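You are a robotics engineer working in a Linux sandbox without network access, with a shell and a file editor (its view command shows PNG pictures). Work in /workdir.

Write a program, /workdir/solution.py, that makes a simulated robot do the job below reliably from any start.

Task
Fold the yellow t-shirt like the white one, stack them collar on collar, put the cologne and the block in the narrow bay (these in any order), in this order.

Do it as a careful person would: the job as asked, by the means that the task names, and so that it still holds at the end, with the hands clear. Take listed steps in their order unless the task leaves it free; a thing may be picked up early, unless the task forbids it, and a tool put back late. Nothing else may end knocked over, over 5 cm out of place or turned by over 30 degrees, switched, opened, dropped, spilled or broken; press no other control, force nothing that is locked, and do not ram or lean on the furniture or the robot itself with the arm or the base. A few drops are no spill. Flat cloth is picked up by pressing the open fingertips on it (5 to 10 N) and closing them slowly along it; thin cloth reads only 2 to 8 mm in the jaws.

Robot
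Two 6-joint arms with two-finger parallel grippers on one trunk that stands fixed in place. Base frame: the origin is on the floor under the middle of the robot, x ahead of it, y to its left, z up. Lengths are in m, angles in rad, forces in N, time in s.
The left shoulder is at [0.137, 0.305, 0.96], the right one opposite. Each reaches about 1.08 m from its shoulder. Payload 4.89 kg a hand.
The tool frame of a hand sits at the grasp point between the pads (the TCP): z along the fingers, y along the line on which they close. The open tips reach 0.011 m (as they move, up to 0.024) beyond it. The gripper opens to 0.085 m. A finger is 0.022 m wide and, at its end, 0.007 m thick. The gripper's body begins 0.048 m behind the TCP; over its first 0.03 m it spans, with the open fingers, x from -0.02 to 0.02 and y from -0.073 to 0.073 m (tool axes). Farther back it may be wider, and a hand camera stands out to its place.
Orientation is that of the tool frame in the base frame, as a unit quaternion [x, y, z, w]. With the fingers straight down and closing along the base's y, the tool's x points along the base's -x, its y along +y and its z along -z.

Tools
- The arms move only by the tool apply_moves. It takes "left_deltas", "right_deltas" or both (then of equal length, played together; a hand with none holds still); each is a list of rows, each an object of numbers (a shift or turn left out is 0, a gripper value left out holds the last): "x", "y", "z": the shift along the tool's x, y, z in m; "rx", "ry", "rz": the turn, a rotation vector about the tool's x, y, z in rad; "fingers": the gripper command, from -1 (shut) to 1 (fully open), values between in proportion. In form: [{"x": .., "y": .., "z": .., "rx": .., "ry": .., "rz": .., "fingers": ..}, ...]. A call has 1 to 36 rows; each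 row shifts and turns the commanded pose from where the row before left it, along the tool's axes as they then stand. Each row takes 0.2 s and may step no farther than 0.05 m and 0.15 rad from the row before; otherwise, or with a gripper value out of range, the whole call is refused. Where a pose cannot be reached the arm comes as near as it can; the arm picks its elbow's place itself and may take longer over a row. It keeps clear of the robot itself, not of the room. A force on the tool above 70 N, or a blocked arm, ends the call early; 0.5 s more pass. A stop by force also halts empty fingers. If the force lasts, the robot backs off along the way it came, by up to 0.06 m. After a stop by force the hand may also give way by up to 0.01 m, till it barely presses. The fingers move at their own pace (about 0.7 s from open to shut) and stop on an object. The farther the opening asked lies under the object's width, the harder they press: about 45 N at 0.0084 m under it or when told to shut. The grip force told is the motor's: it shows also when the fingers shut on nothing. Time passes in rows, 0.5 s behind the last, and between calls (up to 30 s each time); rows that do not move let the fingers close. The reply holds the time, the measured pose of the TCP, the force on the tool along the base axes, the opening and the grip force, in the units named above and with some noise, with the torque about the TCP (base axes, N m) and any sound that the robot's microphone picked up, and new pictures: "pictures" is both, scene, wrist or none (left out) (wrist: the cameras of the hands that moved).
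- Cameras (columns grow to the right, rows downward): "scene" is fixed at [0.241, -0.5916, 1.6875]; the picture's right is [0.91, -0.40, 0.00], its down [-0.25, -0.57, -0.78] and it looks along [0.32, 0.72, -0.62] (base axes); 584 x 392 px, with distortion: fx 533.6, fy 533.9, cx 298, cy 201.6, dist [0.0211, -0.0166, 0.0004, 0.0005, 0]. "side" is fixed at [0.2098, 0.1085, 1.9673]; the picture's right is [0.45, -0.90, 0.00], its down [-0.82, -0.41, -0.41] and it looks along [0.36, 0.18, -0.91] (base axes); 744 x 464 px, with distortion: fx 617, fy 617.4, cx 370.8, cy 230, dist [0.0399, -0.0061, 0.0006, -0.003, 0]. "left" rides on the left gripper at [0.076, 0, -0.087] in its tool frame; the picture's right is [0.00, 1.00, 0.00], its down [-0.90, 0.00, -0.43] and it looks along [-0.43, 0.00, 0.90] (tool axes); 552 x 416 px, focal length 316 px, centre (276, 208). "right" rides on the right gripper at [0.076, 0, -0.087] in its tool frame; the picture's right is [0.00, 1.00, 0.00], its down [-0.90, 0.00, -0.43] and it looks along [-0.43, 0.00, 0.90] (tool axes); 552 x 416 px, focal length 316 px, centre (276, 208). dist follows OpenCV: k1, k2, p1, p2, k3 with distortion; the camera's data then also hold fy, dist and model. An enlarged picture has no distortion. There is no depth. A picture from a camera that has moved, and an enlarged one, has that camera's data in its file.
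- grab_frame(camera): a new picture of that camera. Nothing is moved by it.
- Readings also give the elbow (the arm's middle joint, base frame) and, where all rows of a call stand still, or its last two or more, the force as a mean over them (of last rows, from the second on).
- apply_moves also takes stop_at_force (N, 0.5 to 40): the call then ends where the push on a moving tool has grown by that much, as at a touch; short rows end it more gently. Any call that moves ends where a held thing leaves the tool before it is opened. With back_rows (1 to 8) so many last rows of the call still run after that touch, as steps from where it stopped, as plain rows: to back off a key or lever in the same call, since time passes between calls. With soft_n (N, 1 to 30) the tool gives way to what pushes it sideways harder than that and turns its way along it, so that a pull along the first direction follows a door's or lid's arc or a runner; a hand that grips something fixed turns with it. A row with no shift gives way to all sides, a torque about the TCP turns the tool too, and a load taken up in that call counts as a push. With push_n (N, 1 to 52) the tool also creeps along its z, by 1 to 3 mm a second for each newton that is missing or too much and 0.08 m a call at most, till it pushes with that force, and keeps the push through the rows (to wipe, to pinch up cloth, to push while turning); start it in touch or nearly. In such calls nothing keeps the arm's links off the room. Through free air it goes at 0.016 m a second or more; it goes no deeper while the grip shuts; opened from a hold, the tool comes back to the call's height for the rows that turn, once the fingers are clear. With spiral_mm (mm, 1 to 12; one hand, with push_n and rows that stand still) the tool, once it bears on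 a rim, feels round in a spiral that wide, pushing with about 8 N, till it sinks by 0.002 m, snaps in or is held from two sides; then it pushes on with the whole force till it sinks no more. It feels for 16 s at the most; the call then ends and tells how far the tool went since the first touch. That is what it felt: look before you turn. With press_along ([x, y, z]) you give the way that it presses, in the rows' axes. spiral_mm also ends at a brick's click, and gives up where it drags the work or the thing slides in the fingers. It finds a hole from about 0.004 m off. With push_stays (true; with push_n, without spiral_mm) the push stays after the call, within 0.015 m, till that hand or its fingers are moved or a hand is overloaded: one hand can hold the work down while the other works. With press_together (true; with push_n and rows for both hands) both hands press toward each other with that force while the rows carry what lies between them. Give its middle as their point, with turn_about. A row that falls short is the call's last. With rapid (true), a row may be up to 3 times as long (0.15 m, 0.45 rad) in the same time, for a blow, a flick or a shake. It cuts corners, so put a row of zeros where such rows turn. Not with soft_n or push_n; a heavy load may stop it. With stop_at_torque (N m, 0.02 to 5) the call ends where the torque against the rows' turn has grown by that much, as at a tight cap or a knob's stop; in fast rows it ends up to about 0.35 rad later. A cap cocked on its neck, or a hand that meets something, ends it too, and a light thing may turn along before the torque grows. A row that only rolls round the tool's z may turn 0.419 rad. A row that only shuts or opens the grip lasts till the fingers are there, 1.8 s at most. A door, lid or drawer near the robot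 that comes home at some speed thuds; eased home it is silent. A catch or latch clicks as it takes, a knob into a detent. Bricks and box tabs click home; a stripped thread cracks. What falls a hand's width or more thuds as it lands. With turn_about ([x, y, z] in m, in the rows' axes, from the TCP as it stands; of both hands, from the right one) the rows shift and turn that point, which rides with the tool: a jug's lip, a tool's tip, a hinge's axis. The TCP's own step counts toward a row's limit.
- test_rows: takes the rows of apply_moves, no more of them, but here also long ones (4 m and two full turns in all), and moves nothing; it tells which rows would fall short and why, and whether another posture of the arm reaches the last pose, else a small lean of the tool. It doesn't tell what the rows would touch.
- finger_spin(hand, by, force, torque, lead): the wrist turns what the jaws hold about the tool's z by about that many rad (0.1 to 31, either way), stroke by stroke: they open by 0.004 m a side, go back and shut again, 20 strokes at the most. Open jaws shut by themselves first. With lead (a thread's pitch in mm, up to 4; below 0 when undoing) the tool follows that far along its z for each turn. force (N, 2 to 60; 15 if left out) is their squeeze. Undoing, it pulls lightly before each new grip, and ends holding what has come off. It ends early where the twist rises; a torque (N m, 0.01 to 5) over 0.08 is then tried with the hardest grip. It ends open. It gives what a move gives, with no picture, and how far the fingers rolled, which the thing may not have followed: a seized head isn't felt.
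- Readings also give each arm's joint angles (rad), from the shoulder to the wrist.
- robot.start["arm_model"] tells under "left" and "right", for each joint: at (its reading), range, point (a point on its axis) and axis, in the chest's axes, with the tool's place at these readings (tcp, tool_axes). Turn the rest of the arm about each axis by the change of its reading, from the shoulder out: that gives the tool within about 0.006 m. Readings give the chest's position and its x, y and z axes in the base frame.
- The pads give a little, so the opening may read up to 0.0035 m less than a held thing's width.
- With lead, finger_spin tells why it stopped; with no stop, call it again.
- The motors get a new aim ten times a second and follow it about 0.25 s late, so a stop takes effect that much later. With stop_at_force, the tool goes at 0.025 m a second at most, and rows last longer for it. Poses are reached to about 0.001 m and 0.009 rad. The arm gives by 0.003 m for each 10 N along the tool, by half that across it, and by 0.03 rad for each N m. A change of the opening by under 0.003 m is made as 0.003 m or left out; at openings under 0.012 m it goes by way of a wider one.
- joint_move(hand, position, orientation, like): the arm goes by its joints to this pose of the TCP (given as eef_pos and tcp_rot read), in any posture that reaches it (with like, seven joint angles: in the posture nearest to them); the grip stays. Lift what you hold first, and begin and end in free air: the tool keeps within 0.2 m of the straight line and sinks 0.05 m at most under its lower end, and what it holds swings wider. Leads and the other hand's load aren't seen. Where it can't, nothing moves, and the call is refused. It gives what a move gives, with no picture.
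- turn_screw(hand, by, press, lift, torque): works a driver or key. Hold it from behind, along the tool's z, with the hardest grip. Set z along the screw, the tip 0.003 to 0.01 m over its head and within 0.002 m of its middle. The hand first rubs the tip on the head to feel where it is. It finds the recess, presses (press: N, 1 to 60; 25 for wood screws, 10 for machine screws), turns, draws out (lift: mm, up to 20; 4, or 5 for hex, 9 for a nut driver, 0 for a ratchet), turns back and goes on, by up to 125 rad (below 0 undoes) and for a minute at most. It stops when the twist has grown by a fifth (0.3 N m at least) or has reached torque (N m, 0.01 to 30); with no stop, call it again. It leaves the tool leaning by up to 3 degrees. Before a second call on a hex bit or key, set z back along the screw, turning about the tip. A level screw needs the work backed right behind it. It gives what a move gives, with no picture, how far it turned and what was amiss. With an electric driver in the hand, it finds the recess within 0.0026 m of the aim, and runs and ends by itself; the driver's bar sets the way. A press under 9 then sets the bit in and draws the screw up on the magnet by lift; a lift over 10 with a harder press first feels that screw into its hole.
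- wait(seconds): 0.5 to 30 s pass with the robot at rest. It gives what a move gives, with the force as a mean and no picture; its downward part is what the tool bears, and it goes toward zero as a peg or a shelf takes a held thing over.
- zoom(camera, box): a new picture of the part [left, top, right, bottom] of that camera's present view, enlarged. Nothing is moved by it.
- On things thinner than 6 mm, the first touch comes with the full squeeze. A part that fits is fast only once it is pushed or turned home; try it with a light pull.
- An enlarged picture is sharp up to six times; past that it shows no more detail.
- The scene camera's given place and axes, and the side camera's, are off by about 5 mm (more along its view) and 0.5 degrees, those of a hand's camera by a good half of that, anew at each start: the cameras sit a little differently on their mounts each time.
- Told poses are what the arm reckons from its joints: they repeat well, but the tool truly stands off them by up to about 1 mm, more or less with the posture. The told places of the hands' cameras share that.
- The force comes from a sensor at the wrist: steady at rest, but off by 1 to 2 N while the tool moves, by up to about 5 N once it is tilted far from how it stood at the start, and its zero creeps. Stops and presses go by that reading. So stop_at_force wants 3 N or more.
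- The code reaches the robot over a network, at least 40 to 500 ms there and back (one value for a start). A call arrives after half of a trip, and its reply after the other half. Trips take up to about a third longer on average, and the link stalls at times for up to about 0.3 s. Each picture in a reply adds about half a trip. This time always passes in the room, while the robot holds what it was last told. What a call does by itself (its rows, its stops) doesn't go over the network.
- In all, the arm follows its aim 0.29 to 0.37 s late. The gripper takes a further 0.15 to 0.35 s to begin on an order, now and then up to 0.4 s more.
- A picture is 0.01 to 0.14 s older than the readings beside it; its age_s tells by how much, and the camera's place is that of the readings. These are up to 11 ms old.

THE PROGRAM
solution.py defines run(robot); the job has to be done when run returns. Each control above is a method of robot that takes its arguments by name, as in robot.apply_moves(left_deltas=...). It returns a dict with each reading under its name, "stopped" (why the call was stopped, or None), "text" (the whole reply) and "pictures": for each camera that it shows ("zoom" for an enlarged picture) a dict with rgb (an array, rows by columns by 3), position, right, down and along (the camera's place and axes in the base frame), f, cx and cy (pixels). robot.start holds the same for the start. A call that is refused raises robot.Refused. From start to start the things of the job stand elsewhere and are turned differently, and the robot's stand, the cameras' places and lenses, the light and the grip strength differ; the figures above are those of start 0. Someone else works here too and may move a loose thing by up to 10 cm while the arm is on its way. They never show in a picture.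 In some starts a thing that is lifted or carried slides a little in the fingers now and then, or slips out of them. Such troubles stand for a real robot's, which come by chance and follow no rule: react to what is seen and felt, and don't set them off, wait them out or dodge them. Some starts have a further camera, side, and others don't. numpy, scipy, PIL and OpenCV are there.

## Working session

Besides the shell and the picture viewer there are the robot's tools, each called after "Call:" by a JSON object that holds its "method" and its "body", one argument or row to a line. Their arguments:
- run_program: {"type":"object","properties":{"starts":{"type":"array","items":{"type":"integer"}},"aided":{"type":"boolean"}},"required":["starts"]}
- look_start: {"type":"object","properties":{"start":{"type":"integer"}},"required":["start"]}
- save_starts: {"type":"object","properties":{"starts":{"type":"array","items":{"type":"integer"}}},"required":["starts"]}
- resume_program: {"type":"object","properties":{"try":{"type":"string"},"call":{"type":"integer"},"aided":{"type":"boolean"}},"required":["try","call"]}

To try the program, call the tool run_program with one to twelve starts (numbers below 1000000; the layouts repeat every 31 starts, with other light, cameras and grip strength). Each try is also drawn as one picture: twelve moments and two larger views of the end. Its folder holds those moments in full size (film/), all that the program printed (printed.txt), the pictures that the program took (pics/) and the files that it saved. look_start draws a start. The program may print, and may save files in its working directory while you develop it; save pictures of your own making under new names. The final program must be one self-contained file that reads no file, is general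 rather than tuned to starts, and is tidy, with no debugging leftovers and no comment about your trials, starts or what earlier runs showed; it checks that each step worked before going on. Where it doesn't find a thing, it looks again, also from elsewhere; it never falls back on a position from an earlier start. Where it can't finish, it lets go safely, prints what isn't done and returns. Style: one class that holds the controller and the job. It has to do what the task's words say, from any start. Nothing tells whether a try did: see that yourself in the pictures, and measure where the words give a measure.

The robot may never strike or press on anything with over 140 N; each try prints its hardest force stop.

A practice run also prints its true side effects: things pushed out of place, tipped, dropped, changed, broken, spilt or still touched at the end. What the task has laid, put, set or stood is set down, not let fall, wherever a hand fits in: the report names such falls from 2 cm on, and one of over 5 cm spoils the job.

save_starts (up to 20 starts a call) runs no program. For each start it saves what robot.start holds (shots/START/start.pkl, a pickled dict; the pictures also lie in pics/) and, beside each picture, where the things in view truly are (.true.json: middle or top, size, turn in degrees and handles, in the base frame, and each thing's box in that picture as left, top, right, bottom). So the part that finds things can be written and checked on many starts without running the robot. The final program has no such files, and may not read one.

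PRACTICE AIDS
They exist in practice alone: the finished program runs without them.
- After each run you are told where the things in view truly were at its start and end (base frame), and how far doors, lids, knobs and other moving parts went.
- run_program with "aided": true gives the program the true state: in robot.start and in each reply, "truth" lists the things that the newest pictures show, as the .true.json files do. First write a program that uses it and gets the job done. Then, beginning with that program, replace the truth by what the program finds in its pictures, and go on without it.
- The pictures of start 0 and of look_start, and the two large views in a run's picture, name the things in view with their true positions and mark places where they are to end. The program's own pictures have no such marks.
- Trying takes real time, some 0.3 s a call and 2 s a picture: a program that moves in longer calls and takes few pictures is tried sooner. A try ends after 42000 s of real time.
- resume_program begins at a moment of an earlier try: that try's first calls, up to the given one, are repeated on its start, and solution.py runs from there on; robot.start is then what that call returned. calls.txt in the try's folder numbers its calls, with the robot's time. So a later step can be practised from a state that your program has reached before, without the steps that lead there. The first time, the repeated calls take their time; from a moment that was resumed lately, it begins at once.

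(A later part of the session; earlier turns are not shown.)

```bash
cd /workdir; cat src/c_things.py
```

```text
    # ---------------------------------------------------------------- survey

    def survey(self):
        """Find the table, its height, the tray and the loose things."""
        pictures = [self.prepare(picture, camera) for camera, picture in self.state['pictures'].items()]
        heap = self.unproject(*self.search('yellow', pictures), self.z + 0.025)
        tray = self.unproject(*self.search('teal', pictures), self.z + 0.015)
        views = {self.nearer_hand(heap): heap}
        self.travel({hand: self.view_pose(hand, views[hand], 0.5) if hand in views else self.home(hand)
                     for hand in HANDS}, 0.26)
        close = self.snap(self.nearer_hand(heap))
        pixel = self.blob(close, 'yellow')
        if pixel is None:
            raise Failed('the yellow t-shirt is not where it seemed to be')
        self.shirt_at = self.unproject(close, pixel, self.z + 0.025)
        pictures += [close, self.look(tray, 0.45), self.snap('scene')]
        self.fit_table(pictures, self.shirt_at)
        self.fit_tray(pictures[-2], tray)
        self.feel_table(pictures[-3:-1])
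        self.find_tray(tray, pictures[-2])
        far_end = self.shirt_at + 0.25 * unit(self.shirt_at - self.tray['centre'])
        pictures.append(self.look(far_end, 0.5))
        self.fit_table(pictures, self.shirt_at)
        for name in ('cologne', 'block'):
            self.find_thing(name, [pictures[-1], self.balanced(close, None)])

    def search(self, colour, pictures):
        """A picture that shows a colour and the pixel; the hands look around if the fixed cameras do not."""
        for picture in pictures:
            if picture.get('dist') is not None and self.blob(picture, colour) is not None:
                return picture, self.blob(picture, colour)
        for bearing in (0.0, 0.5, -0.5):
            for hand in HANDS:
                picture = self.look(self.arms[hand]['base'][:2] + 0.75 * heading(bearing), 0.5, hand)
                if self.blob(picture, colour) is not None:
                    return picture, self.blob(picture, colour)
        raise Failed('nothing %s in sight' % colour)

    def feel_table(self, pictures):
        """Take the table's height by touching a bare place of it."""
        grid = self.grid(self.shirt_at, 1.2, 0.005)
        bare = np.zeros(grid.shape[:2], bool)
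        for picture in pictures:
            rgb, valid = self.rectify(picture, grid, self.z)
            plain = np.ptp(rgb, axis=-1) < 0.2 * rgb.max(-1)
            bare |= morph(valid & plain & (self.table_margin(grid) > 0), cv2.MORPH_ERODE, 8)
        room = ndimage.distance_transform_edt(bare) * 0.005 + 0.04
        if self.tray:
            room = np.minimum(room, self.outside(self.tray, grid))
        reach = np.minimum(*(self.distance(hand, grid) for hand in HANDS))
        worth = np.where(bare & (self.on_table(grid)[..., 1] < self.table['size'][1] - 0.2), np.minimum(room, 0.12), -1)
        spot = grid[np.unravel_index((worth - np.maximum(reach - 0.85, 0) - 0.01 * reach).argmax(), worth.shape)]
        hand = self.nearer_hand(spot)
        above = self.pose(hand, at_height(spot, self.z + 0.12), self.bearing(hand, spot), opening=0.0)
        self.travel({hand: self.within_reach(hand, above)})
        if not self.touch_down([hand], 0.24):
            raise Failed('the table was not felt')
        self.z = self.now(hand)[2] + 0.0003 * self.state[hand + '_force'][2]
        self.note('the table is %.3f m high' % self.z)

    def find_tray(self, near, picture=None):
        """Measure tray, bay and white shirt, looking again from other places until a picture shows them well."""
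        for height, shift in ((0.45, 0.0), (0.52, 0.0), (0.5, 0.08), (0.5, -0.08), (0.42, 0.0)):
            picture = picture or self.look(near + shift * self.table['axes'][1], height)
            if self.fit_tray(picture, near) and self.fit_pile(picture):
                return
            near, picture = self.tray['centre'] if self.tray else near, None
        raise Failed('the tray with the white t-shirt was not found')

    def find_thing(self, name, pictures=()):
        """Locate the block or the cologne on the table, looking along all of it if need be."""
        places = [self.things[name]['place']] if name in self.things else []
        places += [self.table['corner'] + self.table['size'] * [u, v] @ self.table['axes']
                   for v in (0.35, 0.7) for u in (0.6, 0.85, 0.35, 0.1)]
        pictures = list(pictures)
        while pictures or places:
            quality, place, yaw = self.fit_thing(name, pictures.pop(0) if pictures else self.look(places.pop(0), 0.45))
            if quality > 0.6:
                self.things[name] = dict(place=place, yaw=yaw)
                return
        raise Failed('the %s was not found standing on the table' % name)

    # ---------------------------------------------------------------- the cologne and the block

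    def clearance(self, poses, ignore=None):
        """Least distance of fingers, knuckles and camera from the tray and the loose things."""
        tcp, turn = self.frame(poses)
        gap = poses[..., 6, None, None] / 2
        fixed = np.array([[x, side * y, z] for side in (-1, 1) for x in (-1, 1) for x, y, z in (
            (0.011 * x, 0.008, 0.022), (0.011 * x, 0.016, -0.012), (0.02 * x, 0.034, -0.05))]
            + [CAMERA + [0.02, y, 0.015] for y in (-0.025, 0.025)] + [[0.045, 0, -0.15], [0.045, 0, -0.22]])
        spread = np.sign(fixed[:, 1:2]) * (np.arange(len(fixed)) < 12)[:, None] * [0, 1, 0]
        points = tcp[..., None, :] + np.einsum('...ij,...kj->...ki', turn, fixed + gap * spread)
        height = points[..., 2] - self.z
        gaps = [np.maximum(self.outside(self.tray, points[..., :2]), height - TRAY_HEIGHT)] if ignore != 'tray' else []
        for name, thing in self.things.items():
            if name != ignore:
                top = BLOCK_SIDE if name == 'block' else BOTTLE_HEIGHT
                gaps.append(np.maximum(length(points[..., :2] - thing['place']) - 0.028, height - top))
        return np.min(gaps, axis=(0, -1)) if gaps else np.ones(poses.shape[:-1])

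    def upright_poses(self, hand, place, z, yaws, tilts, opening):
        """All combinations of yaws and tilts at one place."""
        yaws, tilts = np.meshgrid(self.bearing(hand, place) + wrap(yaws - self.bearing(hand, place)), tilts, indexing='ij')
        poses = np.zeros(yaws.shape + (7,))
        poses[..., :3], poses[..., 3], poses[..., 6] = at_height(place, z), yaws, opening
        poses[..., 4:6] = tilts[..., None] * heading(yaws)
        return poses

    def plan_carry(self, name, hand, goal, in_bay=False):
        """Grip and set-down poses with the same tilt, so that the thing stays upright; (cost, grip, set-down)."""
        thing, tilts = self.things[name], np.arange(0.0, 0.66, 0.05)
        any_yaw = np.radians(np.arange(0, 360, 10))
        z, size = (0.011, BLOCK_SIDE) if name == 'block' else (0.03, 2 * BOTTLE_RADIUS)
        grips = self.upright_poses(hand, thing['place'], self.z + z,
                                   thing['yaw'] + np.arange(4) * np.pi / 2 if name == 'block' else any_yaw, tilts, size + 0.026)
        downs = self.upright_poses(hand, goal, self.z + z + in_bay * TRAY_FLOOR,
                                   angle_of(self.tray['along']) + any_yaw, tilts, size + 0.012)

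        def cost(poses, room):
            lifted = poses + np.eye(7)[2] * 0.06
            good = self.feasible(hand, poses) & self.feasible(hand, lifted) & (room > 0.003)
            turn = abs(poses[..., 3] - self.bearing(hand, poses))
            return np.where(good, 0.08 * turn + 25 * np.maximum(0.025 - room, 0), np.inf)

        pick = cost(grips, self.clearance(grips, name)) + tilts
        if self.shirt_outline is not None and not in_bay:
            tips = grips[..., None, :2] + left_of(heading(grips[..., None, 3])) * (size / 2 + 0.018) * [[1], [-1]]
            pick += 25 * np.maximum(0.025 - length(tips[..., None, :] - self.shirt_outline).min((-1, -2)), 0)
        if in_bay:
            others = {other: thing for other, thing in self.things.items() if other != name}
            self.things, known = others, self.things
            put = cost(downs, self.clearance(downs, 'tray'))
            self.things = known
            askew = abs(heading(downs[..., 3]) @ self.bay['along'])
            put += np.where(askew < 0.55, askew, np.inf)
        else:
            put = cost(downs, self.clearance(downs, name))
        tilt = (pick.min(0) + put.min(0)).argmin()
        return (pick[:, tilt].min() + put[:, tilt].min(),
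                grips[pick[:, tilt].argmin(), tilt], downs[put[:, tilt].argmin(), tilt])

    def carry(self, name, goal, in_bay=False):
        """Pick up the block or the cologne and stand it at the goal; false if the grip failed or was lost."""
        size = BLOCK_SIDE if name == 'block' else 2 * BOTTLE_RADIUS
        for _ in range(4):
            (cost, grip, down), hand = min(((self.plan_carry(name, h, goal, in_bay), h) for h in HANDS),
                                           key=lambda plan: plan[0][0])
            if not np.isfinite(cost):
                raise Failed('no hand can take the %s there' % name)
            above = self.shifted(grip, z=self.z + (0.1 if name == 'block' else 0.125), opening=OPEN)
            self.travel({hand: self.within_reach(hand, above)})
            fit, before = self.fit_thing(name, self.snap(hand)), self.things[name]['place']
            if fit[0] < 0.6:
                self.find_thing(name)
                continue
            self.things[name] = dict(place=fit[1], yaw=fit[2])
            if length(fit[1] - before) < 0.015:
                break
        else:
            return False
        cost, grip, down = self.plan_carry(name, hand, goal, in_bay)
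        if not np.isfinite(cost):
            return False
        self.move({hand: [self.within_reach(hand, self.shifted(grip, z=above[2] - 0.02))]})
        if self.move({hand: [self.shifted(grip, [0, 0, 0.05]), grip]}, stop_at_force=8):
            self.let_go(hand, grip[6])
            return False
        self.move({hand: [self.shifted(grip, opening=size - 0.012)]}, rest=4)
        self.move({hand: [self.shifted(grip, [0, 0, 0.02], opening=size - 0.012)]})
        if not size - 0.008 < self.width(hand) < size + 0.005:
            self.touch_down([hand], 0.02)
            self.let_go(hand, grip[6])
            return False
        way = self.carry_route(name, hand, grip, down)
        self.move({hand: [self.shifted(pose, opening=size - 0.012) for pose in way]}, speed=0.15)
        held = self.width(hand) > size - 0.01
        if held:
            self.move({hand: [self.shifted(down, [0, 0, -0.008], opening=size - 0.012)]}, speed=0.05, stop_at_force=4)
            held = self.width(hand) > size - 0.01
        self.things[name] = dict(place=self.now(hand)[:2], yaw=self.things[name]['yaw'] + down[3] - grip[3])
        self.let_go(hand, down[6])
        return held

    def carry_route(self, name, hand, grip, down):
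        """Poses for a carried thing: low over the bare table, higher over what lies in the way."""
        poses = np.linspace(grip, down, int(length(down[:2] - grip[:2]) / 0.03) + 2)
        poses[:, 4:6] = length(grip[4:6]) * heading(poses[:, 3])
        places, rise = poses[:, :2], np.full(len(poses), 0.02)
        rise[self.outside(self.tray, places) < 0.06] = TRAY_HEIGHT + 0.025
        if self.shirt_outline is not None:
            rise[length(places[:, None] - self.shirt_outline).min(1) < 0.075] = self.shirt_top + 0.02
        for other, thing in self.things.items():
            if other != name:
                top = (BLOCK_SIDE if other == 'block' else BOTTLE_HEIGHT) + 0.02
                rise = np.where(length(places - thing['place']) < 0.085, np.maximum(rise, top), rise)
        poses[:, 2] = grip[2] + ndimage.maximum_filter1d(rise, 3)
        return [*poses, self.shifted(down, [0, 0, 0.022])]

    def let_go(self, hand, opening):
        """Open the jaws, then lift the hand clear."""
        pose = self.shifted(self.now(hand), opening=opening)
        self.move({hand: [pose]}, rest=3)
        self.move({hand: [self.shifted(pose, [0, 0, 0.04]), self.within_reach(hand, self.shifted(pose, z=self.z + 0.15))]})

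    def clear_work_area(self):
        """Park the cologne and the block where neither the shirt nor the hands will touch them."""
        busy = [self.shirt_outline[::4], np.linspace(self.shirt_at, self.pile['centre'], 6)]
        for hold, side in ((SHOULDER_HOLD, 1), (SHOULDER_HOLD, -1), (CREASE_HOLD, None)):
            plan = self.plan_lay(hold, side, things=False)
            busy += [plan['cover']] + [point + back * unit(self.arms[hand]['base'][:2] - point) for back in (0.1, 0.2)
                                       for hand in HANDS for point in [np.array(plan[hand])]]
        busy = np.concatenate(busy)
        spots = self.grid(self.shirt_at, 2.0, 0.02).reshape(-1, 2)
        spots = spots[(self.table_margin(spots) > 0.045) & (self.outside(self.tray, spots) > 0.055)]
        reach = {hand: self.distance(hand, spots) for hand in HANDS}
        fetchable = np.any([(reach[h] < 0.97) & (reach[h] > 0.35) for h in HANDS
                            if self.distance(h, self.bay['centre']) < 0.95], 0)
        room = np.minimum(length(spots[:, None] - busy).min(1), 0.2)
        for name in sorted(self.things, key=lambda n: length(self.things[n]['place'] - self.shirt_at), reverse=True):
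            for _ in range(4):
                place = self.things[name]['place']
                other, = (thing['place'] for n, thing in self.things.items() if n != name)
                worth = np.where(fetchable & (length(spots - other) > 0.11), room - 0.06 * length(spots - place), -1)
                ready = min(self.plan_carry(name, hand, self.bay['centre'], True)[0] for hand in HANDS) < np.inf
                if ready and length(place - busy).min() > min(0.15, room[worth.argmax()] - 0.025):
                    break
                goal = next((spots[i] for i in np.argsort(-worth)[:200]
                             if min(self.plan_carry(name, hand, spots[i])[0] for hand in HANDS) < 1.0), None)
                if goal is None:
                    break
                self.note('parking the %s' % name)
                if self.carry(name, goal):
                    break
                self.find_thing(name)
```

```bash
cd /workdir; cat src/d_cloth.py
```

```text
    # ---------------------------------------------------------------- seeing the shirt

    def see_shirt(self):
        """A map of the yellow shirt from above, pieced together from as many views as it takes."""
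        hand = self.nearer_hand(self.shirt_at)
        self.travel({h: self.view_pose(h, self.shirt_at, 0.52) if h == hand else self.home(h) for h in HANDS}, 0.1)
        picture = self.snap(hand)
        if self.blob(picture, 'yellow') is None:
            self.shirt_at = self.unproject(*self.search('yellow', [self.snap('scene')]), self.z + 0.01)
            picture = self.look(self.shirt_at, 0.52)
            hand = self.nearer_hand(self.shirt_at)
        grid = self.grid(self.shirt_at, 0.9, MAP_STEP)
        rgb, valid = self.rectify(picture, grid, self.z + 0.004)
        for _ in range(4):
            mask = self.shirt_mask(rgb, valid)
            if not mask.any():
                raise Failed('the yellow t-shirt is out of sight')
            self.sharpen(hand, picture, grid, rgb, mask)
            cut = morph(mask, cv2.MORPH_DILATE, 4) & ~valid
            if cut.sum() < 40:
                break
            picture = self.look(grid[largest(cut)].mean(0), 0.52, hand)
            more, seen = self.rectify(picture, grid, self.z + 0.004)
            rgb[seen & ~valid] = more[seen & ~valid]
            valid |= seen
        view = self.describe(grid, rgb, self.shirt_mask(rgb, valid))
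        self.shirt_at, self.shirt_outline = grid[view['mask']].mean(0), view['outline'][::4]
        return view

    def describe(self, grid, rgb, mask):
        """The map with the shirt's outline (anticlockwise, a point every 2 mm) and its stitched edges."""
        rim = max(cv2.findContours(mask.astype(np.uint8), cv2.RETR_EXTERNAL, cv2.CHAIN_APPROX_NONE)[0], key=len)
        rim = ndimage.gaussian_filter1d(self.place_of(grid, rim[:, 0]), 2, axis=0, mode='wrap')
        if (left_of(rim) * np.roll(rim, -1, 0)).sum() < 0:
            rim = rim[::-1]
        run = np.concatenate([[0], np.cumsum(length(np.diff(rim, axis=0)))])
        outline = np.stack([np.interp(np.arange(0, run[-1], 0.002), run, rim[:, k]) for k in (0, 1)], -1)
        inward = left_of(unit(np.roll(outline, -5, 0) - np.roll(outline, 5, 0)))
        light = np.log(np.maximum(rgb[..., :2].sum(-1), 0) + 8)
        depths = np.arange(0.002, 0.0215, 0.001)
        places = (outline[:, None, None] + depths[:, None, None] * inward[:, None, None]
                  + np.linspace(-0.006, 0.006, 7)[:, None] * left_of(inward)[:, None, None])
        profile = self.sample(grid, light, places).mean(-1)
        groove = np.minimum(profile[:, :-6], profile[:, 6:]) - profile[:, 3:-3]
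        groove = ndimage.maximum_filter1d(groove, 3, axis=1)
        stitch = ndimage.median_filter(groove, (11, 1), mode='wrap').max(1)
        return dict(grid=grid, rgb=rgb, mask=mask, outline=outline, inward=inward, stitch=stitch,
                    area=mask.sum() * MAP_STEP ** 2)

    def sample(self, grid, image, places):
        cells = self.cell_of(grid, places)
        return ndimage.map_coordinates(image, [cells[..., 1], cells[..., 0]], order=1, mode='nearest')

    @staticmethod
    def stitched_edges(view, shortest=0.025):
        """Index ranges of the outline along which a row of stitches runs: cuffs and hem."""
        on = ndimage.minimum_filter1d(ndimage.maximum_filter1d(view['stitch'] > STITCH, 7, mode='wrap'), 7, mode='wrap')
        order = np.roll(np.arange(len(on)), -on.argmin())
        labels, count = ndimage.label(on[order])
        runs = [order[labels == label] for label in range(1, count + 1)]
        return [run for run in runs if len(run) * 0.002 >= shortest]

    def shirt_mask(self, rgb, valid):
        yellow = morph(self.coloured(rgb, 'yellow') & valid, cv2.MORPH_OPEN, 2)
        yellow |= self.coloured(rgb, 'orange') & valid & morph(yellow, cv2.MORPH_CLOSE, 25)
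        return ndimage.binary_fill_holes(largest(morph(yellow, cv2.MORPH_CLOSE, 1)))

    def sharpen(self, hand, picture, grid, rgb, mask):
        """Redraw the shirt's part of the map from an enlarged picture."""
        pixels = self.project(picture, at_height(grid[mask][::20], self.z))
        size = np.array(picture['rgb'].shape[1::-1])
        box = np.concatenate([np.clip(pixels.min(0) - 12, 0, size - 40), np.clip(pixels.max(0) + 12, 40, size)])
        zoomed = self.prepare(self.robot.zoom(camera=hand, box=[int(v) for v in box])['pictures']['zoom'], hand)
        more, seen = self.rectify(zoomed, grid, self.z + 0.004)
        rgb[seen] = more[seen]

    @staticmethod
    def corners(view):
        """The outline's convex corners, each with the way into the cloth and the stitching that leads up to it."""
        outline, count = view['outline'], len(view['outline'])
        back, ahead = (unit(np.roll(outline, shift, 0) - outline) for shift in (12, -12))
        turn = wrap(angle_of(ahead) - angle_of(-back))
        found = []
        for i in np.flatnonzero((turn == ndimage.maximum_filter1d(turn, 21, mode='wrap')) & (turn > 0.65)):
            sides = [np.median(view['stitch'][(i + sign * np.arange(4, 20)) % count]) for sign in (-1, 1)]
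            found.append(dict(index=i, point=outline[i], inward=unit(back[i] + ahead[i]), turn=turn[i],
                              stitch=max(sides), edge=(back[i], ahead[i])[int(sides[1] > sides[0])]))
        return found

    @staticmethod
    def pattern(folded):
        """Points round the flat shirt, these sides folded under, with inward normals, edge names and sides."""
        rows = []
        for side in (1, -1):
            half, names = (FOLDED, FOLDED_EDGES) if side in folded else (PATTERN, EDGES)
            for name, a, b in zip(names, half * [1, side], half[1:] * [1, side]):
                count = int(round(length(b - a) / 0.008))
                rows += [(a + (b - a) * (i + 0.5) / count, -side * left_of(unit(b - a)), name, side) for i in range(count)]
        return [np.array(column) for column in zip(*rows)]

    def fit_pattern(self, view, folded=()):
        """Lay the flat pattern over the part of the shirt that matches it best, and tell which edges lie in place."""
        points, normals, names, sides = self.pattern(folded)
        stitched = np.isin(names, ('hem', 'cuff', 'collar'))
        weights = np.where(stitched, 1.6, 1.0)
        outline, inward, marked = view['outline'], view['inward'], view['stitch'] > STITCH
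        low = outline.min(0) - 0.6
        guesses = []
        for angle in np.radians(np.arange(0, 360, 5)):
            axes = np.array([heading(angle), left_of(heading(angle))])
            i, k = np.nonzero((normals @ axes @ inward[::4].T > 0.975) & (stitched[:, None] == marked[::4]))
            cells = ((outline[::4][k] - (points[i] - [0.25, 0]) @ axes - low) / 0.012).astype(int)
            votes = np.zeros((180, 180))
            np.add.at(votes, tuple(cells.T), weights[i])
            votes = ndimage.uniform_filter(votes, 2)
            peak = np.unravel_index(votes.argmax(), votes.shape)
            guesses.append((votes[peak], angle, low + np.array(peak) * 0.012 - 0.25 * axes[0]))
        tree = spatial.cKDTree(np.hstack([outline, 0.02 * inward]))
        inner = view['grid'][::10, ::10][view['mask'][::10, ::10]]
        hull = np.concatenate([points[sides == 1], points[sides == -1][::-1]]).astype(np.float32)
        fits = []
        for _, angle, origin in sorted(guesses, key=lambda guess: -guess[0])[:14]:
            for reach in (0.025, 0.02, 0.016, 0.014, 0.014, 0.014):
                axes = np.array([heading(angle), left_of(heading(angle))])
                placed, facing = origin + points @ axes, normals @ axes
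                miss, nearest = tree.query(np.hstack([placed, 0.02 * facing]))
                agree = np.where(marked[nearest] == stitched, 1.0, 0.35)
                pull = weights * agree * np.maximum(1 - (miss / reach) ** 2, 0)
                slopes = np.column_stack([facing, (left_of(placed - placed.mean(0)) * facing).sum(1)])
                gaps = ((outline[nearest] - placed) * facing).sum(1)
                step = np.linalg.solve((slopes.T * pull) @ slopes + np.diag([0.3, 0.3, 0.005]), slopes.T @ (pull * gaps))
                origin, angle = origin + step[:2] + step[2] * left_of(origin - placed.mean(0)), angle + step[2]
            stray = sum(cv2.pointPolygonTest(hull, tuple(map(float, p)), True) < -0.015 for p in (inner - origin) @ axes.T)
            in_place = {(name, side): np.mean(((miss < 0.018) & (marked[nearest] | ~stitched))[(names == name) & (sides == side)])
                        for name, side in set(zip(names, sides))}
            fits.append(dict(score=(pull.sum() - 0.12 * stray) / weights.sum(), origin=origin, axes=axes, in_place=in_place))
        return max(fits, key=lambda fit: fit['score'])

    # ---------------------------------------------------------------- handling cloth

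    def pinch_pose(self, hand, place, across=None, opening=0.036, strictness=1.0, facing=None, beside=None):
        """(cost, pose) for pinching cloth, if possible with the jaws closing along 'across'."""
        yaws = (0.0 if across is None else angle_of(across)) + np.radians(np.arange(0, 360, 7.5))
        poses = self.upright_poses(hand, place, self.z + 0.002, yaws, np.arange(-0.6, 0.76, 0.05), opening).reshape(-1, 7)
        room = self.clearance(poses)
        cost = 0.6 * length(poses[:, 4:6]) + 0.1 * abs(poses[:, 3] - self.bearing(hand, place))
        cost += 30 * np.maximum(0.015 - room, 0)
        if across is not None:
            cost += strictness * 2 * np.arcsin(np.minimum(abs(heading(poses[:, 3]) @ unit(across)), 1)) ** 2
        good = self.feasible(hand, poses, 0.005) & (room >= 0.003)
        if facing is not None:
            good &= heading(poses[:, 3]) @ facing > 0
        if beside and good.any():
            cost[good] += 40 * np.maximum(0.01 - self.arm_gap({**beside, hand: poses[good]}), 0)
        cost[~good] = np.inf
        return cost.min(), poses[cost.argmin()]

    def contact(self, pose, opening):
        """The pose with this opening, raised or lowered so that its lowest fingertip is at the pose's height."""
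        facing = heading(pose[3])
        rise = 0.011 * abs(pose[4:6] @ facing) + (opening / 2 + 0.004) * abs(pose[4:6] @ left_of(facing))
        return self.shifted(pose, [0, 0, 0.9 * rise - 1.6 * opening ** 2], opening=opening)

    def pinch(self, poses, thickness=0.008):
        """Press the open fingertips on the cloth and close them along it; true if all hands hold cloth."""
        self.travel({hand: self.contact(self.shifted(pose, z=self.z + thickness + 0.002), pose[6])
                     for hand, pose in poses.items()}, 0.1)
        for hand in poses:
            self.touch_down([hand], thickness + 0.01)
        paths = {}
        for hand, pose in poses.items():
            down = self.now(hand)
            paths[hand] = [self.shifted(down, [0, 0, 1.6 * (1 - part ** 2) * pose[6] ** 2 - 0.0015], opening=pose[6] * part)
                           for part in (0.65, 0.3, 0.0)]
        self.move(paths, rest=2)
        return all(self.holds_cloth(hand) for hand in poses)

    def holds_cloth(self, hand):
        return self.width(hand) > 0.0008

    def release(self, hands, opening=0.04):
        """Open the jaws where they stand, which spreads the pinched pleat again, and lift the hands."""
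        paths = {}
        for hand in hands:
            pose = self.now(hand)
            pose[2] -= self.contact(pose, 0.0)[2] - pose[2]
            paths[hand] = [self.contact(pose, opening * part) for part in (0.5, 1.0)]
            paths[hand] += [paths[hand][-1]] + [self.shifted(paths[hand][-1], [0, 0, rise]) for rise in (0.015, 0.09)]
        self.move(paths)

    def trailing(self, poses, way, most=0.5):
        """The poses with the fingers pointing back against a way of travel, as far as the arms allow."""
        for amount in np.linspace(most, 0, 6):
            result, beyond = {}, {}
            for hand, pose in poses.items():
                trials = np.repeat([pose], 6, 0)
                trials[:, 4:6] = -way * np.linspace(amount, 0, 6)[:, None]
                leans = np.nan_to_num(self.leaned(hand, trials + np.pad(0.02 * way, (0, 5))), nan=9)
                result[hand] = self.contact(self.within_reach(hand, trials[np.argmin(leans + np.linspace(0, amount, 6))]), 0.0)
                beyond[hand] = self.shifted(result[hand], 0.03 * way)
            if len(poses) == 1 or self.arm_gap(beyond) > 0.01:
                break
        return result

    def slip_off(self, hands, way, wipe=0.03):
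        """Let go of a fold and stroke on over it, so that the pinched pleat lies down in the direction of travel."""
        paths = {}
        for hand in hands:
            pose = self.shifted(self.now(hand), opening=0.026)
            pose[2] += max(self.contact(pose, 0.026)[2] - self.contact(pose, 0.0)[2], 0)
            paths[hand] = [pose] * 3 + [self.shifted(pose, [*(wipe * way), rise]) for rise in (0.0, 0.02, 0.08)]
        self.move(paths, speed=0.15)

    def set_down(self, hands):
        """Lower whatever the hands hold onto the table near the shirt's place and let go."""
        poses = {hand: self.now(hand) for hand in hands}
        middle = np.mean([pose[:2] for pose in poses.values()], 0)
        for hand, pose in poses.items():
            pose[4:6] = 0.0
            poses[hand] = self.within_reach(hand, self.shifted(pose, 0.5 * (self.shirt_at - middle), self.z + 0.05))
        if max(self.now(hand)[2] for hand in hands) > self.z + 0.06:
            self.move({hand: [pose] for hand, pose in poses.items()}, speed=0.15)
        self.release(hands)

    def best_pinch(self, place, across, also=(), **options):
        """(hand, pose) of the easier pinch at a place, among the hands that reach the further places as well."""
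        plans = []
        for hand in HANDS:
            cost, pose = self.pinch_pose(hand, place, across, **options)
            cost += sum(10 * max(self.distance(hand, other) - 1.0, 0) for other in also) + self.distance(hand, place)
            plans.append((cost, hand, pose))
        cost, hand, pose = min(plans, key=lambda plan: plan[0])
        if not np.isfinite(cost):
            raise Failed('a part of the shirt is out of reach')
        return hand, pose

    def drag(self, place, goal, thickness=0.016, height=0.025):
        """Pull the cloth at a place across the table to the goal."""
        hand, pose = self.best_pinch(place, left_of(goal - place), [goal], strictness=0.3)
        if self.pinch({hand: pose}, thickness):
            shut = self.shifted(self.now(hand), opening=0.0)
            end = self.within_reach(hand, self.pose(hand, at_height(goal, self.z + 0.004), pose[3], opening=0.0))
            self.move({hand: [self.shifted(shut, z=self.z + height), self.shifted(end, z=self.z + height),
                              self.contact(end, 0.0)]}, speed=0.18)
            self.shirt_at = self.shirt_at + goal - place
        self.release([hand])

    def bring_within_reach(self, view, places, reach=0.99):
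        """Pull the whole shirt by its leading edge until each hand can reach its place of it."""
        shifts = self.grid((0.0, 0.0), 0.9, 0.015).reshape(-1, 2)
        moved = view['outline'][::8] + shifts[:, None]
        cost = length(shifts) + 4 * np.maximum(-0.02 - self.table_margin(moved).min(1), 0)
        cost += 4 * np.maximum(0.02 - self.outside(self.tray, moved).min(1), 0)
        for thing in self.things.values():
            cost += 4 * np.maximum(0.06 - length(moved - thing['place']).min(1), 0)
        for hand, place in places.items():
            cost += 5 * np.maximum(self.distance(hand, place + shifts) - reach, 0)
        shift = shifts[cost.argmin()]
        offsets, way = view['outline'] - self.shirt_at, unit(shift)
        leading = np.where(self.table_margin(view['outline'] + shift) > 0, offsets @ way - abs(offsets @ left_of(way)), -1)
        place = view['outline'][leading.argmax()] + 0.022 * view['inward'][leading.argmax()]
        self.note('pulling the shirt within reach of both hands')
        self.drag(place, place + shift + 0.015 * way, 0.03)

    def pair_reach(self, one, other):
        """How far the arms must reach to take one of two places each without crossing."""
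        baseline = unit(self.arms['left']['base'] - self.arms['right']['base'])[:2]
        return np.min([np.maximum(self.distance('left', a), self.distance('right', b))
                       + np.maximum(0.2 - unit(a - b) @ baseline, 0) * length(a - b) for a, b in ((one, other), (other, one))], 0)

    def stacking_hand(self):
        return self.nearer_hand(self.pile['centre'] + 0.115 * self.pile['along'])

    def plan_lay(self, hold, side=None, span=None, things=True):
        """Where two hands best lay down a hanging shirt; side tells to which side of their line it comes to lie."""
        span, travel = span or hold['span'], hold['hang']
        half = np.array(hold['half'])
        shape = np.concatenate([half, half[::-1] * [1, -1]])
        rim = [np.linspace(a, b, 4)[:-1] for a, b in zip(shape, np.roll(shape, -1, 0))]
        shape = np.concatenate(rim + [(shape + shape.mean(0)) / 2, [shape.mean(0)]])
        trunk = np.clip(shape, [-1, -0.15], [1, 0.15])
        ends = self.grid(self.table['corner'] + self.table['size'] / 2 @ self.table['axes'], 1.4, 0.015).reshape(-1, 2)
        ends = ends[(self.table_margin(ends) > 0) & (self.outside(self.tray, ends) > 0.02)
                    & (np.maximum(*(self.distance(hand, ends) for hand in HANDS)) < 1.25)]
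        plans = []
        for angle in np.radians(np.arange(0, 360, 5)):
            axes = np.array([heading(angle), left_of(heading(angle))])
            for sign in (side,) if side else (1, -1):
                across = {'left': sign * axes[1], 'right': -sign * axes[1]}
                if (across['left'] @ unit(self.arms['left']['base'] - self.arms['right']['base'])[:2]) < 0.1:
                    continue
                last = {hand: ends + across[hand] * span / 2 for hand in HANDS}
                first = {hand: last[hand] - travel * axes[0] for hand in HANDS}
                slack = np.min([np.minimum(1.05 - self.distance(hand, last[hand]), 1.085 - self.distance(hand, first[hand]))
                                for hand in HANDS], 0)
                keep = np.flatnonzero(slack > -0.12)
                if not len(keep):
                    continue
                cover = ends[keep, None] + shape @ axes
                limits = [slack[keep], self.table_margin(cover).min(1) + 0.03, self.outside(self.tray, cover).min(1),
                          self.table_margin(ends[keep, None] + trunk @ axes).min(1) - 0.005,
                          1.04 - np.minimum(*(self.distance(hand, cover) for hand in HANDS)).max(1)]
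                limits += [self.table['size'][1] - 0.07 - self.on_table(points[hand][keep])[:, 1]
                           for points in (first, last) for hand in HANDS]
                limits.append(hold['reach'] - np.min([self.pair_reach(*(ends[keep] + place @ axes for place in pair))
                                                      for pair in np.array(hold['next'])], 0))
                if hold is CREASE_HOLD:
                    limits.append(0.95 - self.distance(self.stacking_hand(), ends[keep] - (CREASE - PLEAT) * axes[0]))
                if things:
                    limits += [length(cover - thing['place']).min(1) - 0.045 for thing in self.things.values()]
                worst = np.min(limits, 0)
                best = np.argsort(-worst)[:12]
                stations = {}
                for hand in HANDS:
                    places = np.linspace(at_height(first[hand][keep[best]], self.z + travel),
                                         at_height(last[hand][keep[best]], self.z), 4)
                    lean = np.clip(0.3 + 3 * (self.distance(hand, places) - 0.8), 0, 0.7 + 2 * (places[..., 2] - self.z))
                    bearing = self.bearing(hand, places)[..., None]
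                    stations[hand] = np.concatenate([places, bearing, lean[..., None] * heading(bearing[..., 0]), 0 * bearing], -1)
                worst = np.minimum(worst[best], self.arm_gap(stations).min(0) - 0.02)
                i, k = best[worst.argmax()], keep[best[worst.argmax()]]
                plans.append(dict(slack=worst.max(), side=sign, along=axes[0], cover=cover[i],
                                  **{hand: (first[hand][k], last[hand][k]) for hand in HANDS}))
        if not plans:
            raise Failed('there is no room to spread the shirt')
        plan = max(plans, key=lambda plan: plan['slack'])
        for _ in range(10):
            back = {hand: plan[hand][0] - 0.01 * plan['along'] for hand in HANDS}
            if all(0.42 < self.distance(hand, back[hand]) < 1.08 and self.outside(self.tray, back[hand]) > 0.05
                   and self.on_table(back[hand])[1] < self.table['size'][1] - 0.07 for hand in HANDS):
                plan.update({hand: (back[hand], plan[hand][1]) for hand in HANDS})
        return plan

    def spread(self, poses, hold, side=None, thickness=0.008):
        """Lift the shirt with both hands, pull it taut between them and lay it down flat; true if all went well."""
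        span = length(poses['left'][:2] - poses['right'][:2])
        line = angle_of(poses['left'][:2] - poses['right'][:2])
        plan = self.plan_lay(hold, side)
        if not self.pinch(poses, thickness):
            self.release(HANDS)
            return False

        def held(middle, direction, width, height):
            """Both hands' poses for a hold of this width; they turn with the line between them."""
            result = {}
            for hand, sign in zip(HANDS, (1, -1)):
                pose = self.pose(hand, at_height(middle + sign * width / 2 * heading(direction), self.z + height), 0.0, opening=0.0)
                bearing = self.bearing(hand, pose)
                pose[3] = bearing + np.clip(poses[hand][3] + wrap(direction - line) - bearing, -2.7, 2.7)
                pose[4:6] = -sign * min(height, 0.15) * heading(direction)
                result[hand] = self.within_reach(hand, pose)
            return result

        def play(*stages, **options):
            return self.move({hand: [stage[hand] for stage in stages] for hand in HANDS}, **options)

        first, last = (np.array(plan['left']) + plan['right']) / 2
        direction, top = angle_of(plan['left'][0] - plan['right'][0]), hold['hang'] + 0.02
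        start, over = (poses['left'][:2] + poses['right'][:2]) / 2, (first + last) / 2
        span = min(span - 0.015, hold['span'])
        taut = held(over, direction, hold['longest'], top)
        loose = held(over, direction, span, top)
        for hand in HANDS:
            loose[hand][3:6] = taut[hand][3:6]
        play({hand: self.shifted(self.now(hand), [0, 0, 0.03]) for hand in HANDS},
             held(0.6 * start + 0.4 * over, line + 0.25 * wrap(direction - line), span, 0.55 * top), loose)
        play({hand: self.shifted(self.now(hand), taut[hand][:3] - loose[hand][:3]) for hand in HANDS}, stop_at_force=3.5)
        span = length(self.now('left')[:2] - self.now('right')[:2]) - 0.012
        self.note('the shirt hangs %.2f m wide' % span)
        if abs(span - hold['span']) > 0.025:
            plan = self.plan_lay(hold, plan['side'], span)
            first, last = (np.array(plan['left']) + plan['right']) / 2
            direction = angle_of(plan['left'][0] - plan['right'][0])
        way = length(last - first)
        stages = [held(last - left * plan['along'], direction, span, height)
                  for left, height in [(way, top), (0.78 * way, top - 0.07), *hold['finish']]]
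        if hold is CREASE_HOLD:
            stages.append(self.trailing(held(last, direction, span, 0.01), plan['along']))
        else:
            stages.append({hand: self.contact(pose, 0.0) for hand, pose in held(last, direction, span, 0.003).items()})
        laid = not play(*stages) and all(self.holds_cloth(hand) for hand in HANDS)
        if not laid:
            self.set_down(HANDS)
        elif hold is CREASE_HOLD:
            self.slip_off(HANDS, plan['along'])
        else:
            self.release(HANDS)
        self.shirt_at, self.shirt_top = plan['cover'][-1], 0.04
        return laid
```

```bash
cd /workdir; cat src/e_open.py src/f_fold.py; cat dev/devjob.py dev/e11.py dev/mk.sh dev/build.sh
```

```text
    # ---------------------------------------------------------------- opening the shirt out

    def share_out(self, places, directions, strictness=0.3):
        """Which hand takes which of two places: (place for each hand, pose for each hand or None if out of reach)."""
        plans = []
        for order in ((0, 1), (1, 0)):
            mine, poses, costs = {hand: places[i] for hand, i in zip(HANDS, order)}, {}, {}
            for hand, i in 2 * list(zip(HANDS, order)):
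                others = {other: pose for other, pose in poses.items() if other != hand and np.isfinite(costs[other])}
                costs[hand], poses[hand] = self.pinch_pose(hand, places[i], directions[i], strictness=strictness, beside=others)
            cost = sum(min(costs[hand], 3 + 10 * max(self.distance(hand, mine[hand]) - 1.0, 0)) for hand in HANDS)
            uncrossed = unit(mine['left'] - mine['right']) @ unit(self.arms['left']['base'] - self.arms['right']['base'])[:2]
            cost -= 1.5 * uncrossed - 100 * (uncrossed < -0.3)
            good = np.isfinite(sum(costs.values())) and self.arm_gap(poses) > -0.005
            plans.append((cost + 2 * (not good), mine, poses if good else None))
        return min(plans, key=lambda plan: plan[0])[1:]

    def hang_by(self, view, places, directions, hold, flip=None, thickness=0.008, strictness=0.3):
        """Spread the shirt from two places, or first bring them within reach; true if it was spread."""
        mine, poses = self.share_out(places, directions, strictness)
        if poses is None:
            self.bring_within_reach(view, mine)
            return False
        side = np.sign(left_of(sum(places) / 2 - self.shirt_at) @ (mine['left'] - mine['right']))
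        return self.spread(poses, hold, 1 if flip is None else int(-side if flip else side), thickness)

    def shake_out(self, view):
        """Hang the shirt by two far-apart corners, stitched ones if they show, and lay it down."""
        corners = self.corners(view)
        pair = max(((a, b) for i, a in enumerate(corners) for b in corners[:i]),
                   key=lambda pair: length(pair[0]['point'] - pair[1]['point']) + sum(3 * min(c['stitch'], 0.085) for c in pair))
        self.note('hanging the shirt by two corners')
        return self.hang_by(view, [c['point'] + 0.022 * c['inward'] for c in pair], [c['edge'] for c in pair], CORNER_HOLD, thickness=0.016)

    def edge_grip(self, view, point, inset=0.013):
        """A place just inside the outline next to a point, and the outline's direction there."""
        i = length(view['outline'] - point).argmin()
        return view['outline'][i] + inset * view['inward'][i], left_of(view['inward'][i])

    def face_up(self, view):
        """Whether the print on the shirt's front shows."""
        return (self.coloured(view['rgb'], 'orange') & morph(view['mask'], cv2.MORPH_ERODE, 4)).sum() > 120

    def hang_by_shoulders(self, view, fit, across=0.15, flip=False):
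        """Hang the shirt by its shoulders and lay it down."""
        along = np.interp(across, PATTERN[6:3:-1, 1], PATTERN[6:3:-1, 0])
        grips = [self.edge_grip(view, fit['origin'] + np.array([along, side * across]) @ fit['axes']) for side in (1, -1)]
        self.note('hanging the shirt by its shoulders')
        hold = dict(SHOULDER_HOLD, span=2 * across - 0.02, hang=along - 0.005, half=(PATTERN[1:7] - [along - 0.012, 0])[::-1])
        return self.hang_by(view, *zip(*grips), hold, flip)

    def hang_by_hem(self, view, fit, flip, across=0.127):
        """Hang the shirt by its hem, which lets the shoulders fall open, and lay it down."""
        grips = [self.edge_grip(view, fit['origin'] + side * across * fit['axes'][1]) for side in (1, -1)]
        self.note('hanging the shirt by its hem')
        return self.hang_by(view, *zip(*grips), HEM_HOLD, flip)

    # ---------------------------------------------------------------- folding

    @staticmethod
    def in_shirt(fit, points):
        """Coordinates from the hem to the collar and across."""
        return (points - fit['origin']) @ fit['axes'].T

    def crease_grips(self, view, fit, across):
        """Places just inside the hem and the shoulder on the line at this distance from the shirt's middle."""
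        inside = self.in_shirt(fit, view['outline'])
        along = inside[abs(inside[:, 1] - across) < 0.004, 0]
        if len(along) < 2 or np.ptp(along) < 0.33:
            raise Failed('the shirt does not lie flat along a fold line')
        return fit['origin'] + np.array([(along.min() + 0.014, across), (along.max() - 0.016, across)]) @ fit['axes']

    def fold_first_side(self, view, fit):
        """Hang the shirt by a fold line and lay it down so that this side ends underneath; the side, or None."""
        options = []
        for side in (1, -1):
            places = self.crease_grips(view, fit, side * CREASE)
            options.append((self.pair_reach(*places), side, places))
        _, side, places = min(options)
        self.note('folding the first side')
        return side if self.hang_by(view, places, [fit['axes'][1]] * 2, CREASE_HOLD, False, strictness=1.0) else None

    def fold_second_side(self, view, fit, side):
        """Raise the other fold line until its side hangs free, and lay it down again with that side underneath."""
        inside = self.in_shirt(fit, view['outline'])
        first = -np.median(side * inside[(abs(inside[:, 0] - 0.21) < 0.17) & (side * inside[:, 1] < 0), 1])
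        across = CREASE - 0.5 * (first - CREASE)
        mine, poses = self.share_out(self.crease_grips(view, fit, side * across), [fit['axes'][1]] * 2, 1.0)
        if poses is None:
            self.bring_within_reach(view, mine)
            return False
        self.note('folding the second side')
        if not self.pinch(poses):
            self.release(HANDS)
            return False
        way, width = side * fit['axes'][1], first + across - PLEAT
        raising = [(-0.01, 0.04), (0.04, 0.11), (0.1, 0.15), (width - 0.005, 0.158)]
        ends = {hand: self.shifted(pose, -PLEAT * way, self.z + 0.01, 0.0) for hand, pose in poses.items()}
        paths = {hand: [self.within_reach(hand, self.shifted(ends[hand], -left * way, self.z + height))
                        for left, height in raising + [(0.14, 0.125)] + FLAP_FINISH[1:]] + [last]
                 for hand, last in self.trailing(ends, way).items()}
        held = not self.move(paths, speed=0.15) and all(self.holds_cloth(hand) for hand in HANDS)
        self.slip_off(HANDS, way)
        return held

    def plan_stack(self, place, along, goal):
        """(hand, pinch, set-down pose) for carrying the shirt, which lies along a direction, by a place to the goal."""
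        turn, plans = angle_of(self.pile['along']) - angle_of(along), []
        for hand in HANDS:
            for facing in (1, -1):
                cost, grip = self.pinch_pose(hand, place, along, strictness=3.0, facing=facing * left_of(along))
                down = self.pose(hand, at_height(goal, self.z + PILE_HEIGHT + 0.02), grip[3] + turn, opening=0.0)
                top = self.shifted(down, [*(0.21 * self.pile['along']), 0.21])
                leans = self.leaned(hand, np.array([down, top]))
                cost += np.nan_to_num(leans, nan=5).sum() * 0.5 + 0.1 * abs(down[3] - self.bearing(hand, down)) ** 2
                plans.append((cost, hand, grip, down))
        cost, *plan = min(plans, key=lambda plan: plan[0])
        return plan if cost < 2.4 else None

    def stack(self, view, fit, along=HALFWAY):
        """Lift the shirt by its middle, so that it folds in two, and lay it on the white one, collar on collar."""
        inside = self.in_shirt(fit, view['outline'])
        across = inside[abs(inside[:, 0] - along) < 0.03, 1]
        place = fit['origin'] + np.array([along, (across.min() + across.max()) / 2]) @ fit['axes']
        way = -self.pile['along']
        plan = self.plan_stack(place, fit['axes'][0], self.pile['centre'] + (self.pile['size'][0] / 2 - PLEAT) * way)
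        if plan is None:
            self.bring_within_reach(view, {self.stacking_hand(): place}, 0.9)
            return False
        hand, grip, down = plan
        self.note('folding the shirt in two and laying it on the white one')
        self.travel({idle: self.home(idle) for idle in HANDS if idle != hand})
        if not self.pinch({hand: grip}, 0.016):
            self.release([hand])
            return False
        shut, level = self.shifted(grip, opening=0.0), self.z + PILE_HEIGHT
        path = [self.shifted(shut, z=self.z + 0.29)]
        path += [self.shifted(down, -left * way, level + height) for left, height in
                 ((0.23, 0.265), (0.23, 0.225), (0.2, 0.2), (0.03, 0.04))]
        path = [self.within_reach(hand, pose) for pose in path] + [self.trailing({hand: down}, way)[hand]]
        held = not self.move({hand: path}, speed=0.15) and self.holds_cloth(hand)
        self.slip_off([hand], way, 0.02)
        self.shirt_at = self.pile['centre']
        return held


import time, pickle, traceback
np.set_printoptions(precision=3, suppress=True, linewidth=200)
class Counted:
    def __init__(s,r): s.r=r; s.n=0; s.start=r.start; s.Refused=r.Refused
    def __getattr__(s,k):
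        f=getattr(s.r,k)
        def g(**a): s.n+=1; return f(**a)
        return g
class Dev(Job):
    def __init__(s, robot):
        s.t0=time.time(); s.truth={}; s.n=0; Job.__init__(s, Counted(robot)); s.read(robot.start)
    def read(s, reply):
        t=reply.get('truth')
        if t:
            for o in (t['things'] if isinstance(t,dict) else t): s.truth[o['name']]=o
        if reply.get('stopped') and 'as much as was asked' not in reply['stopped']: s.note('STOP '+reply['stopped'][:110])
        if 'left_eef_pos' in reply and len(reply['text'].split('clock:')[0])>3 and not reply.get('stopped'): s.note('TEXT '+reply['text'].split('clock:')[0][:150])
        return Job.read(s, reply)
    def note(s, text):
        with open('log.txt','a') as f: f.write('%5.0f|%4.0f %s\n'%(s.state['clock'],time.time()-s.t0,text))
    film=()
    def shot(s,tag,at,size=0.3,cams=('scene','side')):
        for cam in cams:
            p=s.robot.start['pictures'].get(cam) or getattr(s,'fixed',{}).get(cam)
            if p is None: continue
            c=s.project(p,at); r=size*p['f']/length(at-p['position']); H,W=p['rgb'].shape[:2]
            box=[int(np.clip(c[0]-r,0,W-40)),int(np.clip(c[1]-r,0,H-40)),int(np.clip(c[0]+r,40,W)),int(np.clip(c[1]+r,40,H))]
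            z=s.robot.zoom(camera=cam,box=box)['pictures']['zoom']; s.k=getattr(s,'k',0)+1; cv2.imwrite('shot%02d_%s_%s.png'%(s.k,tag,cam),z['rgb'][...,::-1])
    def move(s, paths, **kw):
        n=len(next(iter(paths.values())))
        if s.film and n==s.film[0] and all(s.opening[h]<0.001 for h in paths) and max(p[-2][2] for p in paths.values())<s.z+0.1:
            cuts=[0,*s.film[1:],n]; s.film=()
            for a,b in zip(cuts,cuts[1:]):
                r=s.move({h:p[a:b] for h,p in paths.items()},**kw)
                at=np.mean([s.now(h)[:3] for h in paths],0); at[2]=(at[2]+s.z)/2; s.shot('n%d_%d'%(n,b),at,0.26,('scene',))
                if r: break
            return r
        r=Job.move(s, paths, **kw)
        if not r:
            for h in paths:
                e=length(s.now(h)[:3]-paths[h][-1][:3])
                if e>0.012: s.note('  off by %.3f %s at %s'%(e,h,paths[h][-1]))
        return r
    def pinch(s, poses, *a, **k):
        r=Job.pinch(s, poses, *a, **k); s.note('  pinch '+' '.join('%s z%.0f t%.1f w%.0f F%.0f'%(h[0],1000*(s.now(h)[2]-s.z),length(s.now(h)[4:6]),1000*s.width(h),s.state[h+'_force'][2]) for h in poses)); return r
    def see_shirt(s):
        v=Job.see_shirt(s); s.n+=1; y=s.truth.get('yellow t-shirt')
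        pickle.dump(dict(centre=v['grid'].mean((0,1)),rgb=np.clip(v['rgb'],0,255).astype(np.uint8),mask=np.packbits(v['mask']),truth=y,table=s.table,tray=s.tray,pile=s.pile,bay=s.bay,gains=s.gains,call=s.robot.n,things=s.things,z=s.z,clock=s.state['clock']),open('see%02d.pkl'%s.n,'wb'))
        s.note('  see%02d area %.4f %s call %d'%(s.n,v['area'],(y['lies_open'],y['top_z']) if y else '',s.robot.n)); return v
    def report(s):
        T=s.truth
        for n,t in s.things.items():
            if n in T: print('   ',n,t['place'],'err',t['place']-T[n]['centre'][:2],'tilt',T[n]['tilt'])
        if 'narrow bay' in T: print('    bay err',s.bay['centre']-T['narrow bay']['top'][:2],s.bay['size'],'pile err',s.pile['centre']-T['folded white t-shirt']['centre'][:2],s.pile['size'],'%.1f'%(np.degrees(angle_of(s.pile['along']))-T['narrow bay']['yaw']),'table',s.table['corner'],s.table['size'])
    def restore(s, f):
        d=pickle.load(open('/workdir/runs/'+f+'.pkl','rb'))
        for k in('table','tray','pile','bay','things','z','gains'): setattr(s,k,d[k])
        n=d['rgb'].shape[0]; grid=s.grid(d['centre'],n*MAP_STEP+1e-6,MAP_STEP); mask=np.unpackbits(d['mask'])[:n*n].reshape(n,n)>0
        s.shirt_at=grid[mask].mean(0); s.robot.n=d['call']; s.n=int(f[-2:]); s.shirt_top=0.04
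        v=s.describe(grid,d['rgb'].astype(np.float32),mask); s.shirt_outline=v['outline'][::4]
        return v
def run(robot):
    import os; S=int(os.getcwd().split('start')[-1])
    V={0:'H',3:'H',7:'H',1:'N',20:'N',5:'-',8:'-',4:'-',16:'-',15:'n',6:'h',29:'h'}[S]
    j=Dev(robot); j.survey(); j.see_shirt(); j.clear_work_area()
    def look(folded=()):
        v=j.see_shirt(); F=j.fit_pattern(v,folded); j.note('score %.2f up %d'%(F['score'],j.face_up(v))); return v,F
    for _ in range(4):
        if j.shake_out(j.see_shirt()): break
    for _ in range(3):
        v,F=look()
        if F['score']<.2: j.shake_out(v); continue
        if j.hang_by_shoulders(v,F,0.095 if V in 'Nn' else 0.15,V=='N'): break
    v,F=look()
    if F['score']<.3 or v['area']<.105:
        j.hang_by_shoulders(v,F,0.15); v,F=look()
    if V in 'Hh':
        for _ in range(2):
            ok=j.hang_by_hem(v,F,V=='H'); v,F=look()
            if ok: break
    for _ in range(3):
        sd=j.fold_first_side(v,F)
        if sd: break
        v,F=look()
    else: return
    v=j.see_shirt(); F,sd=max(((j.fit_pattern(v,(k,)),k) for k in (1,-1)),key=lambda f:f[0]['score']); j.note('score %.2f side %d'%(F['score'],sd))
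    for _ in range(2):
        j.film=(8,4,6)
        if j.fold_second_side(v,F,-sd): break
        v,F=look((sd,))
    v,F=look((1,-1))
    for _ in range(2):
        j.film=(6,1,3,5)
        if j.stack(v,F): break
        v,F=look((1,-1))
    j.see_shirt(); j.shot('end',at_height(j.pile['centre'],j.z+0.04),0.2)
#!/bin/bash
cd /workdir; cat dev/devjob.py dev/$1.py > dev/tail.py; dev/build.sh dev/tail.py
#!/bin/bash
# usage: build.sh [dev tail]
cd /workdir; cat src/[a-y]_*.py ${1:-src/z_run.py} > solution.py; python3 -m py_compile solution.py
```

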